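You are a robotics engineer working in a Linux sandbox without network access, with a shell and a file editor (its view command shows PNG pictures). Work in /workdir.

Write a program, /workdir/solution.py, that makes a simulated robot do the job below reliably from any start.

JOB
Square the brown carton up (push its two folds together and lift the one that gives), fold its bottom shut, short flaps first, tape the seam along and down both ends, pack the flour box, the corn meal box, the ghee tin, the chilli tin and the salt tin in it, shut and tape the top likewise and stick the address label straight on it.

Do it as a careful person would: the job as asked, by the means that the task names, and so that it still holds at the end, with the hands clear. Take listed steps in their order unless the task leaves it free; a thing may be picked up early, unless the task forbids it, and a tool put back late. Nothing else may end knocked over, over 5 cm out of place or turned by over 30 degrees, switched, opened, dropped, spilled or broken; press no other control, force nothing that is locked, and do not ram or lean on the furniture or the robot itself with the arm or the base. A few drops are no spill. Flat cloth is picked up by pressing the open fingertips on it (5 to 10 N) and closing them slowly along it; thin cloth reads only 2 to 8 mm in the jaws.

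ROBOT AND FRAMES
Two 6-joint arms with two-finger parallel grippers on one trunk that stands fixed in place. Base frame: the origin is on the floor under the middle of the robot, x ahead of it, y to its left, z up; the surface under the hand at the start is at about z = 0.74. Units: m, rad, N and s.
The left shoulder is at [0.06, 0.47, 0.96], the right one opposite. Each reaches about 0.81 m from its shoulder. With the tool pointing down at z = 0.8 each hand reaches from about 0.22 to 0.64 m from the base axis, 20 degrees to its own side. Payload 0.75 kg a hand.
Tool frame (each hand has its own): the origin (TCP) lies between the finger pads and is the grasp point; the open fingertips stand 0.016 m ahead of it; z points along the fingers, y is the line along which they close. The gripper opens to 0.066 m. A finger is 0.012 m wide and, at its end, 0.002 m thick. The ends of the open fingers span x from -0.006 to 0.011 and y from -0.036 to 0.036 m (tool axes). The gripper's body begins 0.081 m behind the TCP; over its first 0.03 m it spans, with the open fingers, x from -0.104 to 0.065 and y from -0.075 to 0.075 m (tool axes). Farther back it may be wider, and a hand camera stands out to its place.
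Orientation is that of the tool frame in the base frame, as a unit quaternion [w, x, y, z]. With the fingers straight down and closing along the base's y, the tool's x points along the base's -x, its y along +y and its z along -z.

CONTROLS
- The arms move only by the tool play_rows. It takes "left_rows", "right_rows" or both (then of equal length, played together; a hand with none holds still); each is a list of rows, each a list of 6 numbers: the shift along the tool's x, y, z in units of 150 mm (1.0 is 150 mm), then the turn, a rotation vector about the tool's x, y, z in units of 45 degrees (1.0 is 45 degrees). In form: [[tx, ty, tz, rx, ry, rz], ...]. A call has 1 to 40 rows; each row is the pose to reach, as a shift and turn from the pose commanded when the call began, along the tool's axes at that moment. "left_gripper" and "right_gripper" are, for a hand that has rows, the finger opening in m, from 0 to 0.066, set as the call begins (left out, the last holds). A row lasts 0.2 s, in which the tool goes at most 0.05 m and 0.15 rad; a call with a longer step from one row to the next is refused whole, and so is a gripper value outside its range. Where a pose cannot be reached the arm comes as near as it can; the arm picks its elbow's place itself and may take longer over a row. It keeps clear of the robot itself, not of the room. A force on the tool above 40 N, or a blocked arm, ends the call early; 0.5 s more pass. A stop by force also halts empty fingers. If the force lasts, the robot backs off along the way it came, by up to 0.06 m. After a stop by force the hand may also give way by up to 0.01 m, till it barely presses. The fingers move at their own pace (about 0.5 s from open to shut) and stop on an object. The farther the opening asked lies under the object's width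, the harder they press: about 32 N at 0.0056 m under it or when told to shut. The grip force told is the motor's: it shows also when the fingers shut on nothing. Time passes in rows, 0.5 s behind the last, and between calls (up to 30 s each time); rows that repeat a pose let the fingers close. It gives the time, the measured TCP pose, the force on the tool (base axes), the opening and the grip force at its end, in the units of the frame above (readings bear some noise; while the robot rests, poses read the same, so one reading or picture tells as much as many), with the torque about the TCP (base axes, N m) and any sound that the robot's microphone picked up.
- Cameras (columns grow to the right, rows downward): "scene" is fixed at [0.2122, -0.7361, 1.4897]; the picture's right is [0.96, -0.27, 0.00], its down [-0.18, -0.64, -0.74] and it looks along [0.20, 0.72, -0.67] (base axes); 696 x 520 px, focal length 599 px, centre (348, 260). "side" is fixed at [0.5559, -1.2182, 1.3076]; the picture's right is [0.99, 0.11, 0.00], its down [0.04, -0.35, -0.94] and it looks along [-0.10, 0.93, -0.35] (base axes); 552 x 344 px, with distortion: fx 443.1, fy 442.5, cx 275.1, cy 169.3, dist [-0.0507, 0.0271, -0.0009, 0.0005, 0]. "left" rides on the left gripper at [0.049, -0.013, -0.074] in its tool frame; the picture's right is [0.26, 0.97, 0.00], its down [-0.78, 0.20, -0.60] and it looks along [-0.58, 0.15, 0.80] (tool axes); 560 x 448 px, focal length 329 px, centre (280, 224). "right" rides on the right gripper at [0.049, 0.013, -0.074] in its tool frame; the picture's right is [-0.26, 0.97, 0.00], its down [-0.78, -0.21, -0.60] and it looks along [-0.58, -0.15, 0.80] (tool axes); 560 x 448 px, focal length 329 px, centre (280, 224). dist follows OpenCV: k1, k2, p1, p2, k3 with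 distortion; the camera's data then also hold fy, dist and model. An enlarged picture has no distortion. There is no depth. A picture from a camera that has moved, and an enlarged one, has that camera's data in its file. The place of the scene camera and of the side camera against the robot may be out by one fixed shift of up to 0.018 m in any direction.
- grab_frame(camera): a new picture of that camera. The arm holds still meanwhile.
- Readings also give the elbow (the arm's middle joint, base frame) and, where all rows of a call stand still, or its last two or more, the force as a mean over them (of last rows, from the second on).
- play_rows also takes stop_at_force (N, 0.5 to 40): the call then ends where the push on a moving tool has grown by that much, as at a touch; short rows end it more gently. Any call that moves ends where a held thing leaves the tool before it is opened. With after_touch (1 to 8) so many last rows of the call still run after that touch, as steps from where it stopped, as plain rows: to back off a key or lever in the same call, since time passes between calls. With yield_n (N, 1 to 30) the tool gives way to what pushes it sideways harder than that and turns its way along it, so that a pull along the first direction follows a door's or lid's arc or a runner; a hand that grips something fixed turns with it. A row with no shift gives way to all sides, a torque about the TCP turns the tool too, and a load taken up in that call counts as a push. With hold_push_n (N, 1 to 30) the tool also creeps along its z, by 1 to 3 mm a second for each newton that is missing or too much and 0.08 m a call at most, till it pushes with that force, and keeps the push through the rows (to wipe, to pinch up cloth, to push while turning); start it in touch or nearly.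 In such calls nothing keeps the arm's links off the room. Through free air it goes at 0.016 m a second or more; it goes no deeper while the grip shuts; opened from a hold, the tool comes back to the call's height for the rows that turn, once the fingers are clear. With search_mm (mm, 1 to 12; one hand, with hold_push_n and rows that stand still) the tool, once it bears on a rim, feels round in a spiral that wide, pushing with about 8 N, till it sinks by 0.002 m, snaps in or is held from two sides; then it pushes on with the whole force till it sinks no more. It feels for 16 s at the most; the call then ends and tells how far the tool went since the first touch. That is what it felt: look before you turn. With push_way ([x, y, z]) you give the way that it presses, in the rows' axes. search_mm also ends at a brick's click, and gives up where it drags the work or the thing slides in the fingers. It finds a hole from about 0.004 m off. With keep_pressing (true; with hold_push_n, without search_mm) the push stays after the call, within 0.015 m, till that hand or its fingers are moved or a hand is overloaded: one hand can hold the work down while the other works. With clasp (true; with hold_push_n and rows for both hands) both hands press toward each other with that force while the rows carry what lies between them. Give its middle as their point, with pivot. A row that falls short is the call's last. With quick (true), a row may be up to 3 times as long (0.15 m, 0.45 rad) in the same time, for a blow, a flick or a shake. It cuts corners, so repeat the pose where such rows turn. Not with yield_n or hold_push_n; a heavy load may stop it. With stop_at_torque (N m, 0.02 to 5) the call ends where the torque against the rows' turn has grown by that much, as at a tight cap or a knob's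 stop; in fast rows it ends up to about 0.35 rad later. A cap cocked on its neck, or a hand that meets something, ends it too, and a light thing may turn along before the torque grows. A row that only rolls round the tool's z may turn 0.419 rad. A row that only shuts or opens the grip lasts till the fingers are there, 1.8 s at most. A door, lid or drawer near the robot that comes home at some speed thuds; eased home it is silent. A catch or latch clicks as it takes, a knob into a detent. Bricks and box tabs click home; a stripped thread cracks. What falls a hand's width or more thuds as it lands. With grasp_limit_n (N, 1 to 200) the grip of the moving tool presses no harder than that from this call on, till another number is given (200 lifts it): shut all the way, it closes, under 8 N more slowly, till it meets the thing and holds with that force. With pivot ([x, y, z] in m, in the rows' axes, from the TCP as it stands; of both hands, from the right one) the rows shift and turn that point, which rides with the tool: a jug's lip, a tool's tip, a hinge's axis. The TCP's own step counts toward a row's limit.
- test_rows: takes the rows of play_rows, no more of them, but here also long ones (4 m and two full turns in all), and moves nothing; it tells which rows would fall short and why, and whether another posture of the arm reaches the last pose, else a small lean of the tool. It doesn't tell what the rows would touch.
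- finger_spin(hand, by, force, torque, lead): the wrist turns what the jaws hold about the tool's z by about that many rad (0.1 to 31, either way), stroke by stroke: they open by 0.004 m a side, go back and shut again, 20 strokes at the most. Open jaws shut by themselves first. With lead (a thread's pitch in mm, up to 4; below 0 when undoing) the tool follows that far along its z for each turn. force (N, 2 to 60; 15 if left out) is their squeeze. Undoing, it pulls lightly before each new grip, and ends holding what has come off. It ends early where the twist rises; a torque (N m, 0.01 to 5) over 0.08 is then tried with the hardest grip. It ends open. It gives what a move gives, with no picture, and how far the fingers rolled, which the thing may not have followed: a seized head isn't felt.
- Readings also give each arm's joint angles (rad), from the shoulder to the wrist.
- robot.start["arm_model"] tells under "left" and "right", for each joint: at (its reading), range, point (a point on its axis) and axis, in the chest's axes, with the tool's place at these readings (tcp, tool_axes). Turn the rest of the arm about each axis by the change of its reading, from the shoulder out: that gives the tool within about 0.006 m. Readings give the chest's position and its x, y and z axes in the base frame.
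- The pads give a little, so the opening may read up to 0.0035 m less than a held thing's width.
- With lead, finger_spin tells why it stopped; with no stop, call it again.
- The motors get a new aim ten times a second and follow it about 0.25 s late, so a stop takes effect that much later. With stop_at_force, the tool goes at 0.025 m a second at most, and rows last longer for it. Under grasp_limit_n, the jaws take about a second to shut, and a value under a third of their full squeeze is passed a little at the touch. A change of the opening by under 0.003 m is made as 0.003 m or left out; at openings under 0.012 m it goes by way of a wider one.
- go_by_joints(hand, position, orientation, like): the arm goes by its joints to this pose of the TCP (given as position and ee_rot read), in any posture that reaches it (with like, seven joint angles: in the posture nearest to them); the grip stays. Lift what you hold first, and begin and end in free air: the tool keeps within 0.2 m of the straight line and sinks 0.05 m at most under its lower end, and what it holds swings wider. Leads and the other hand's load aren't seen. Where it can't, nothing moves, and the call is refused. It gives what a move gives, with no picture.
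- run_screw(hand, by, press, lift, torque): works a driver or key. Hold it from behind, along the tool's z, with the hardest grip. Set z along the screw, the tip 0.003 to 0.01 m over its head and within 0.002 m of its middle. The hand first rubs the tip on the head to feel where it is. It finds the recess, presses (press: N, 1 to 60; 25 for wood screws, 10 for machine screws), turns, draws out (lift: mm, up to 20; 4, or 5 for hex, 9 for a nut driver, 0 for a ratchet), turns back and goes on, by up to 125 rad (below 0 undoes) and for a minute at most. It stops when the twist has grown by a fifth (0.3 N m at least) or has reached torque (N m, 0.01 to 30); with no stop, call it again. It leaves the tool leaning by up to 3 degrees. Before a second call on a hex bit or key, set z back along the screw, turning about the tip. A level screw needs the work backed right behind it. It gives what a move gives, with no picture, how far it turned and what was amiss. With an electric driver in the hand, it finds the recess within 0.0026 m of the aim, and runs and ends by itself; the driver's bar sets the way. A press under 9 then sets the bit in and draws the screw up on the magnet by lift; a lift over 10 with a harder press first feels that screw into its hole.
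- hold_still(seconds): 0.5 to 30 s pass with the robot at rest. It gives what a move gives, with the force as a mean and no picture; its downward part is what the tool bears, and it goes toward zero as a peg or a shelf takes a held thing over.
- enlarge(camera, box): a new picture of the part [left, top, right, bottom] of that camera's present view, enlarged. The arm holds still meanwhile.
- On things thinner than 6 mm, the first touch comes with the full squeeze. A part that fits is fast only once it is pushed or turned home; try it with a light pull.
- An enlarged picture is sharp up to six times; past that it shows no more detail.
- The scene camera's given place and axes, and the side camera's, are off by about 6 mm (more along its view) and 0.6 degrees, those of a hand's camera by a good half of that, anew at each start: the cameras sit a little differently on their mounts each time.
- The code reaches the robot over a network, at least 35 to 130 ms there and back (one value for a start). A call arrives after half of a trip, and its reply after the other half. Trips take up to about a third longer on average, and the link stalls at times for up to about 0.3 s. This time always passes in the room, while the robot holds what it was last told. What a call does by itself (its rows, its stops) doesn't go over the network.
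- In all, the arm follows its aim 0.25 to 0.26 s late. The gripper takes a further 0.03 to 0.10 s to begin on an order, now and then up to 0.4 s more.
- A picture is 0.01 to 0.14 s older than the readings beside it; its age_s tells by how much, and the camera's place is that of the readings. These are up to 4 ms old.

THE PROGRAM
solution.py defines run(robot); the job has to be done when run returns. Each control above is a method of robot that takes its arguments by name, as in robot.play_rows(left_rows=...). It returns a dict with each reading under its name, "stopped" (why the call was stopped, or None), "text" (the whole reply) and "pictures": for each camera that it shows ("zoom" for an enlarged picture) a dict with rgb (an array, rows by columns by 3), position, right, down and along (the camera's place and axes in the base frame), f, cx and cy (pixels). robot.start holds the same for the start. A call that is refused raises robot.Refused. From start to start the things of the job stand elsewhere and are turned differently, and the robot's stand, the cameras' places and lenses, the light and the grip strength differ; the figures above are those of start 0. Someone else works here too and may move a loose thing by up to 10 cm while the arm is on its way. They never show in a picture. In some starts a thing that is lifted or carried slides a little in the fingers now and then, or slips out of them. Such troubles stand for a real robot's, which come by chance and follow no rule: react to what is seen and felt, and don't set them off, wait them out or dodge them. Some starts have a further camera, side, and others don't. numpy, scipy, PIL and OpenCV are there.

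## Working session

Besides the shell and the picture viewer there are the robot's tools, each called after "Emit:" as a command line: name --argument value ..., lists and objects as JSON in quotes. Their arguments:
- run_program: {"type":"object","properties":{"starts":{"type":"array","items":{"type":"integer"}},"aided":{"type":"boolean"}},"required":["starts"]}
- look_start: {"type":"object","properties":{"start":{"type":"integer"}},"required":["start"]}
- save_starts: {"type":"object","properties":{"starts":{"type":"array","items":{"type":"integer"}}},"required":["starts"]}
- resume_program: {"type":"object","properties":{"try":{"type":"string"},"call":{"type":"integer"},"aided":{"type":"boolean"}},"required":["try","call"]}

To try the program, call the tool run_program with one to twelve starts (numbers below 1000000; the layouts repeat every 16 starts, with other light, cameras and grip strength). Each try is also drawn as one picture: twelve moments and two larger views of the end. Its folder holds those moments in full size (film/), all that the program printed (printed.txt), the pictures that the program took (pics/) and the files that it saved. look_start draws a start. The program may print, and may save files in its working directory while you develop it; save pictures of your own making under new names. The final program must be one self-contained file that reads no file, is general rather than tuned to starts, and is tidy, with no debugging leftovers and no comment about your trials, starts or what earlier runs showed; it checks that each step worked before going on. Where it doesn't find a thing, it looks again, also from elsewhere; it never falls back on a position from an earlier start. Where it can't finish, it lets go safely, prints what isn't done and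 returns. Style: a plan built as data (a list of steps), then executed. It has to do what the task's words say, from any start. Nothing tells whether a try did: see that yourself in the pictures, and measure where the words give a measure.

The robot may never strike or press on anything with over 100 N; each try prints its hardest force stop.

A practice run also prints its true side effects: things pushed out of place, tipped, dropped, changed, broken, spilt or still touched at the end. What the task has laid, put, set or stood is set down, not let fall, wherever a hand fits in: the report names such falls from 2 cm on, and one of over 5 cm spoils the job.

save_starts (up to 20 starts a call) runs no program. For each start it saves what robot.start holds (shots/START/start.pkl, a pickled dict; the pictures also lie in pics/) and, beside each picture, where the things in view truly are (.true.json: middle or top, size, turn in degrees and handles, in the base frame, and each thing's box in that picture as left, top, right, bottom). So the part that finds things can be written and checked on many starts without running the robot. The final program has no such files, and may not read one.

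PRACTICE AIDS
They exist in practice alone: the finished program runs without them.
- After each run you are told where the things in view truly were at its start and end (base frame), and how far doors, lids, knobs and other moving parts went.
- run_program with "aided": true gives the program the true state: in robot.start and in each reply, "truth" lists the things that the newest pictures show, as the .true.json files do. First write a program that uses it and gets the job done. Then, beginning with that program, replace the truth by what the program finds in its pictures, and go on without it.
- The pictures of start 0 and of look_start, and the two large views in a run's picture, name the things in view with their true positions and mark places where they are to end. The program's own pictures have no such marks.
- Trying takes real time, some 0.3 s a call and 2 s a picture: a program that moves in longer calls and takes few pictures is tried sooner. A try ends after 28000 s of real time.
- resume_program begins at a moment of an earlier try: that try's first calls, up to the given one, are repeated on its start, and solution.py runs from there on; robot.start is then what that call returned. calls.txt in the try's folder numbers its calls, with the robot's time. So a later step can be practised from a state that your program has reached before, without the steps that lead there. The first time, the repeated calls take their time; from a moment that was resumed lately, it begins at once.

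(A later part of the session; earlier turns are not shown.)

View /tmp/m.png

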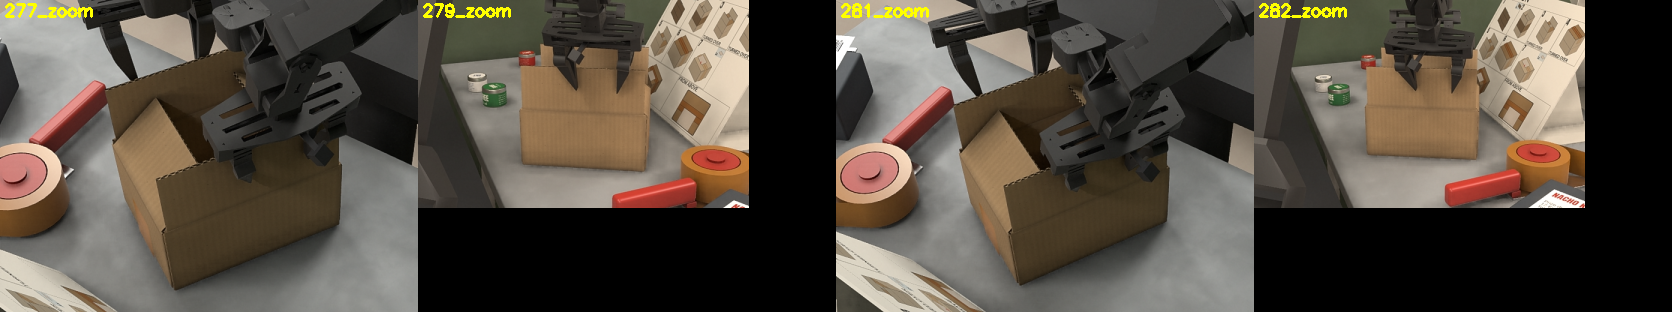

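```bash
cd /workdir/dev; ls -la; cat core.py
```

```text
total 216
drwxr-xr-x 2 agent agent  4096 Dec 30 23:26 .
drwxr-xr-x 8 agent agent  4096 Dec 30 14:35 ..
-rw-r--r-- 1 agent agent 11887 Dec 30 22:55 core.py
-rw-r--r-- 1 agent agent  6144 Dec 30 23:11 dbg.py
-rw-r--r-- 1 agent agent   950 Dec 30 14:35 e1.py
-rw-r--r-- 1 agent agent  1331 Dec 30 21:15 e10.py
-rw-r--r-- 1 agent agent   285 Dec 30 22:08 e11.py
-rw-r--r-- 1 agent agent  1478 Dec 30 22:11 e12.py
-rw-r--r-- 1 agent agent  1280 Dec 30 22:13 e13.py
-rw-r--r-- 1 agent agent  1318 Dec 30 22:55 e14.py
-rw-r--r-- 1 agent agent  1375 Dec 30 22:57 e15.py
-rw-r--r-- 1 agent agent  2057 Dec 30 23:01 e16.py
-rw-r--r-- 1 agent agent  2387 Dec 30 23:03 e17.py
-rw-r--r-- 1 agent agent  1832 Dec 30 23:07 e18.py
-rw-r--r-- 1 agent agent  1609 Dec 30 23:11 e19.py
-rw-r--r-- 1 agent agent  1016 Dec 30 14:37 e2.py
-rw-r--r-- 1 agent agent   820 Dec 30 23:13 e20.py
-rw-r--r-- 1 agent agent  3632 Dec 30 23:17 e21.py
-rw-r--r-- 1 agent agent  3532 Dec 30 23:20 e22.py
-rw-r--r-- 1 agent agent   161 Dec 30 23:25 e23.py
-rw-r--r-- 1 agent agent  1605 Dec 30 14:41 e3.py
-rw-r--r-- 1 agent agent  1932 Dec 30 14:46 e4.py
-rw-r--r-- 1 agent agent  1618 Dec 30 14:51 e5.py
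-rw-r--r-- 1 agent agent  3310 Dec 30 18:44 e6.py
-rw-r--r-- 1 agent agent  1875 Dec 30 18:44 e7.py
-rw-r--r-- 1 agent agent   605 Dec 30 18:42 e8.py
-rw-r--r-- 1 agent agent   287 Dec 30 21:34 e9.py
-rw-r--r-- 1 agent agent  1173 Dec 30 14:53 fit1.py
-rw-r--r-- 1 agent agent   759 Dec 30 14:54 fit2.py
-rw-r--r-- 1 agent agent   802 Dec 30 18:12 fit3.py
-rw-r--r-- 1 agent agent  1063 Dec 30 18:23 fit4.py
-rw-r--r-- 1 agent agent  1479 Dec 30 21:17 fit5.py
-rw-r--r-- 1 agent agent   691 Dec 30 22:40 gun.py
-rwxr-xr-x 1 agent agent    95 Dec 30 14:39 lg
-rw-r--r-- 1 agent agent 11117 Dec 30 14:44 lib0.py
-rw-r--r-- 1 agent agent  3356 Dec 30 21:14 lib1.py
-rwxr-xr-x 1 agent agent   105 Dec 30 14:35 mk.sh
-rwxr-xr-x 1 agent agent  1462 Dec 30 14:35 mont.py
-rw-r--r-- 1 agent agent   522 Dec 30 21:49 off.py
-rw-r--r-- 1 agent agent  1387 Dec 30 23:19 r1.py
-rw-r--r-- 1 agent agent   706 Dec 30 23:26 r2.py
-rw-r--r-- 1 agent agent  5259 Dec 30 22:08 s1.py
-rw-r--r-- 1 agent agent  4269 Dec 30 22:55 s2.py
-rw-r--r-- 1 agent agent  5717 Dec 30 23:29 s3.py
-rw-r--r-- 1 agent agent  1373 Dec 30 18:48 topv.py
-rw-r--r-- 1 agent agent  1822 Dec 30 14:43 ut.py
import math

import cv2
import numpy as np
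from scipy.spatial.transform import Rotation

rad, deg = math.radians, math.degrees
X, Y, UP = np.eye(3)
TABLE = 0.74
TIP = 0.016


class Trouble(Exception):
    """A step did not work and cannot be mended."""


# ---------------------------------------------------------------- geometry

def unit(v):
    v = np.asarray(v, float)
    return v / np.linalg.norm(v)


def heading(angle):
    return np.array([math.cos(angle), math.sin(angle), 0.0])


def wrap(angle, period=2 * math.pi):
    return (angle + period / 2) % period - period / 2


def rotm(axis, angle):
    x, y, z = unit(axis)
    K = np.array([[0, -z, y], [z, 0, -x], [-y, x, 0]])
    return np.eye(3) + math.sin(angle) * K + (1 - math.cos(angle)) * K @ K


def rotvec(R):
    return Rotation.from_matrix(R).as_rotvec()


def pose(p, R=None):
    T = np.eye(4)
    T[:3, 3] = p
    if R is not None:
        T[:3, :3] = R
    return T


def level(p, yaw):
    return pose(p, rotm(UP, yaw))


def inv(T):
    return pose(-T[:3, :3].T @ T[:3, 3], T[:3, :3].T)


def at(T, p):
    return np.asarray(p, float) @ T[:3, :3].T + T[:3, 3]


def axes(z, y=None, x=None):
    """The rotation with this z axis whose y (or x) axis lies nearest to the one given."""
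    z = unit(z)
    if y is not None:
        y = unit(np.asarray(y, float) - z * np.dot(y, z))
        return np.column_stack([np.cross(y, z), y, z])
    x = unit(np.asarray(x, float) - z * np.dot(x, z))
    return np.column_stack([x, np.cross(z, x), z])


def slant(degrees, toward):
    """The direction that leans so far from straight down toward a level one."""
    return -UP * math.cos(rad(degrees)) + np.asarray(toward) * math.sin(rad(degrees))


def tip(p, R):
    """The tool pose whose fingertips stand at p."""
    return pose(np.asarray(p, float) - TIP * R[:, 2], R)


def shifted(T, d):
    return pose(T[:3, 3] + np.asarray(d, float), T[:3, :3])


def backed(T, d):
    return shifted(T, -d * T[:3, 2])


def swung(T, point, axis, angle):
    R = rotm(axis, angle)
    return pose(point + R @ (T[:3, 3] - point), R @ T[:3, :3])


def blend(A, B, s):
    turn = Rotation.from_rotvec(s * rotvec(A[:3, :3].T @ B[:3, :3])).as_matrix()
    return pose(A[:3, 3] + s * (B[:3, 3] - A[:3, 3]), A[:3, :3] @ turn)


def apart(A, B):
    return np.linalg.norm(A[:3, 3] - B[:3, 3]), np.linalg.norm(rotvec(A[:3, :3].T @ B[:3, :3]))


# ---------------------------------------------------------------- the arms

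JOINTS = [0, 1, 3, 4, 5, 6]
STIFFNESS = np.array([65.0, 300, 300, 30, 80, 13])


class Arm:
    """One arm: its kinematics, its readings, where it is meant to be (aim) and what it was told (cmd)."""

    def __init__(self, name, start):
        model, chest = start["arm_model"][name], np.array(start["chest position"])
        self.name = name
        self.side = 1 if name == "left" else -1
        self.zero = np.array(model["at"])[JOINTS]
        self.limits = np.array(model["range"])[JOINTS]
        self.points = np.array(model["point"])[JOINTS] + chest
        self.axes = np.array([unit(model["axis"][i]) for i in JOINTS])
        R = np.array(model["tool_axes"]).T
        self.home = pose(np.array(model["tcp"]) + chest, axes(R[:, 2], y=R[:, 1]))
        self.park = pose([0.33, 0.33 * self.side, 1.03], axes(-UP, y=Y))
        self.q_park = self.ik(self.park, [0.5, -0.1, 1.8, 0, 1.4, 0.5])[0]
        self.hold(None)
        self.read(start)
        self.rebase(self.T)

    def read(self, reply):
        n = self.name
        w, x, y, z = reply[n + "_ee_rot"]
        self.T = pose(reply[n + "_position"], Rotation.from_quat([x, y, z, w]).as_matrix())
        self.q = np.array(reply[n + "_joint angles"])[JOINTS]
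        self.force = np.array(reply[n + "_contact_force"])
        self.gap = reply[n + "_finger_gap"]

    def hold(self, weight, middle=(0, 0, 0), contact=(0, 0, TIP)):
        """Note what the hand carries: its weight (N), its middle and the point that it pushes with (tool frame)."""
        self.burden, self.contact = (weight or 0.0, np.array(middle, float)), np.array(contact, float)

    def rebase(self, T):
        self.aim, self.cmd = T.copy(), T.copy()
        self.q_aim = self.ik(T, self.q)[0]
        self.slack, self.push = np.zeros(6), np.zeros(3)

    @property
    def tips(self):
        return at(self.T, [0, 0, TIP])

    @property
    def lag(self):
        """How far the fingertips are short of their aim."""
        return at(self.aim, [0, 0, TIP]) - self.tips

    def fk(self, q):
        R, t = np.eye(3), np.zeros(3)
        points, lines = np.empty((6, 3)), np.empty((6, 3))
        for i in range(6):
            points[i], lines[i] = R @ self.points[i] + t, R @ self.axes[i]
            R = R @ rotm(self.axes[i], q[i] - self.zero[i])
            t = points[i] - R @ self.points[i]
        return pose(t, R) @ self.home, points, lines

    def ik(self, T, q, rounds=40):
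        q = np.array(q, float)
        for _ in range(rounds):
            F, points, lines = self.fk(q)
            e = np.r_[T[:3, 3] - F[:3, 3], 0.2 * rotvec(T[:3, :3] @ F[:3, :3].T)]
            if np.linalg.norm(e) < 1e-4:
                break
            J = np.vstack([np.cross(lines, F[:3, 3] - points).T, 0.2 * lines.T])
            d = J.T @ np.linalg.solve(J @ J.T + 1e-4 * np.eye(6), e)
            q = np.clip(q + d * min(1, 0.4 / np.abs(d).max()), self.limits[:, 0], self.limits[:, 1])
        return q, np.linalg.norm(e)

    def postures(self, T):
        """The joint angles, elbow up, that reach T."""
        found = []
        for roll in (-2.2, -0.7, 0.7, 2.2):
            for bend in (-1.0, 1.0):
                for spin in (-1.6, 1.6):
                    q, miss = self.ik(T, [0.6, 0.3, 1.5, roll, bend, spin], 25)
                    if miss < 3e-4 and all(np.abs(q - other).max() > 0.1 for other in found):
                        found.append(q)
        return found

    def room(self, q, poses):
        """How far (rad) the joints stay from their limits and from a stretched wrist along poses; -1 if out of reach."""
        least, T = 1.0, self.fk(q)[0]
        for goal in poses:
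            d, a = apart(T, goal)
            n = max(1, math.ceil(max(d / 0.04, a / 0.15)))
            for i in range(n):
                nxt, miss = self.ik(blend(T, goal, (i + 1) / n), q, 12)
                if miss > 3e-4 or np.abs(nxt - q).max() > 0.7:
                    return -1.0
                q = nxt
                least = min(least, (q - self.limits[:, 0]).min(), (self.limits[:, 1] - q).min(), abs(q[4]))
            T = goal
        return least

    def give(self, way):
        """How far (m) the fingertips yield along way for each newton along it."""
        F, points, lines = self.fk(self.q_aim)
        return float(((np.cross(lines, at(F, self.contact) - points) @ way) ** 2 / STIFFNESS).sum())

    def advance(self, T, push):
        """Aim at T with this push at the fingertips; returns the pose to command, which leads by the joints' give."""
        q, _ = self.ik(T, self.q_aim)
        F, points, lines = self.fk(q)
        lever = np.cross(lines[1], points[4] - points[1])[2]
        low = np.array([-0.003, min(0.068 * lever, -0.008), -0.016, -0.003, -0.004, -0.004])
        high = np.array([0.003, 0.010 * lever, 0.0, 0.003, 0.004, 0.004])
        give = np.cross(lines, at(F, self.contact) - points) / STIFFNESS[:, None]
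        sag = np.cross(lines, at(F, self.burden[1]) - points)[:, 2] * self.burden[0] / STIFFNESS
        self.slack = np.clip(self.slack + 3 * (q - self.q_aim) + 4 * give @ (push - self.push), low, high)
        G = self.fk(q + self.slack + sag + give @ push)[0]
        self.aim, self.q_aim, self.push = T, q, push
        return pose(T[:3, 3] + G[:3, 3] - F[:3, 3], G[:3, :3] @ F[:3, :3].T @ T[:3, :3])


class Bot:
    """Moves both arms through absolute poses."""

    def __init__(self, robot):
        self.robot = robot
        self.last = robot.start
        self.L, self.R = Arm("left", robot.start), Arm("right", robot.start)
        self.arms = (self.L, self.R)

    def took(self, reply):
        self.last = reply
        for arm in self.arms:
            arm.read(reply)
        return reply

    def swing(self, arm, T, like=None):
        """Go to T by the joints, in the posture nearest to the one given."""
        q = [float(v) for v in (arm.q if like is None else like)]
        x, y, z, w = (float(v) for v in Rotation.from_matrix(T[:3, :3]).as_quat())
        self.took(self.robot.go_by_joints(hand=arm.name, position=T[:3, 3].tolist(), orientation=[w, x, y, z],
                                          like=q[:2] + [0.0] + q[2:]))
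        arm.rebase(arm.T if self.last["stopped"] else T)

    def ready(self, arm, poses):
        """Take the arm through free air to the first of poses, in a posture from which it can follow the others."""
        if arm.room(arm.q_aim, poses) > 0.12:
            self.move({arm: poses[0]}, step=0.04, turn=0.13)
            return
        scored = [(min(arm.room(q, poses), 0.3) - 0.01 * np.abs(q - arm.q).sum(), tuple(q)) for q in arm.postures(poses[0])]
        scored = [q for score, q in sorted(scored, reverse=True) if score > -0.5]
        for via in (None, arm.park):
            if via is not None and scored:
                self.swing(arm, via, arm.q_park)
            for q in scored:
                try:
                    return self.swing(arm, poses[0], q)
                except self.robot.Refused:
                    continue
        raise Trouble(f"the {arm.name} arm cannot reach its work")

    def move(self, ways, grips=None, pushes=None, step=0.03, turn=0.11, rest=0, **options):
        """Take each arm in ways through its poses, together. Returns why it was stopped, or None."""
        grips, pushes = grips or {}, pushes or {}
        ways = {arm: [w] if isinstance(w, np.ndarray) else list(w) for arm, w in ways.items()}
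        for arm in list(grips) + list(pushes):
            ways.setdefault(arm, [arm.aim])
        legs = max(len(w) for w in ways.values())
        ways = {arm: [arm.aim] + w + [w[-1]] * (legs - len(w)) for arm, w in ways.items()}
        aims = {arm: [] for arm in ways}
        for i in range(legs):
            spans = [apart(w[i], w[i + 1]) for w in ways.values()]
            n = max(1, *(math.ceil(max(d / step, a / turn)) for d, a in spans))
            for arm, w in ways.items():
                aims[arm] += [blend(w[i], w[i + 1], (j + 1) / n) for j in range(n)]
        cmds = {}
        for arm, poses in aims.items():
            first, last = arm.push, np.asarray(pushes.get(arm, np.zeros(3)), float)
            cmds[arm] = [arm.cmd] + [arm.advance(T, first + (last - first) * (j + 1) / len(poses)) for j, T in enumerate(poses)]
        rows = {arm: [] for arm in ways}
        for i in range(len(next(iter(aims.values())))):
            spans = [apart(c[i], c[i + 1]) for c in cmds.values()]
            n = max(1, *(math.ceil(max(d / min(0.048, step + 0.008), a / 0.145)) for d, a in spans))
            for arm, c in cmds.items():
                rows[arm] += [blend(c[i], c[i + 1], (j + 1) / n) for j in range(n)]
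        for arm in rows:
            rows[arm] += rows[arm][-1:] * rest
        for i in range(0, len(next(iter(rows.values()))), 40):
            call = dict(options)
            for arm, poses in rows.items():
                steps = [inv(arm.cmd) @ T for T in poses[i:i + 40]]
                call[arm.name + "_rows"] = [np.r_[D[:3, 3] / 0.15, rotvec(D[:3, :3]) / (math.pi / 4)].tolist() for D in steps]
                arm.cmd = poses[i:i + 40][-1]
                if i == 0 and arm in grips:
                    call[arm.name + "_gripper"] = float(grips[arm])
            if self.took(self.robot.play_rows(**call))["stopped"]:
                for arm in rows:
                    arm.rebase(arm.T)
                break
        return self.last["stopped"]
```

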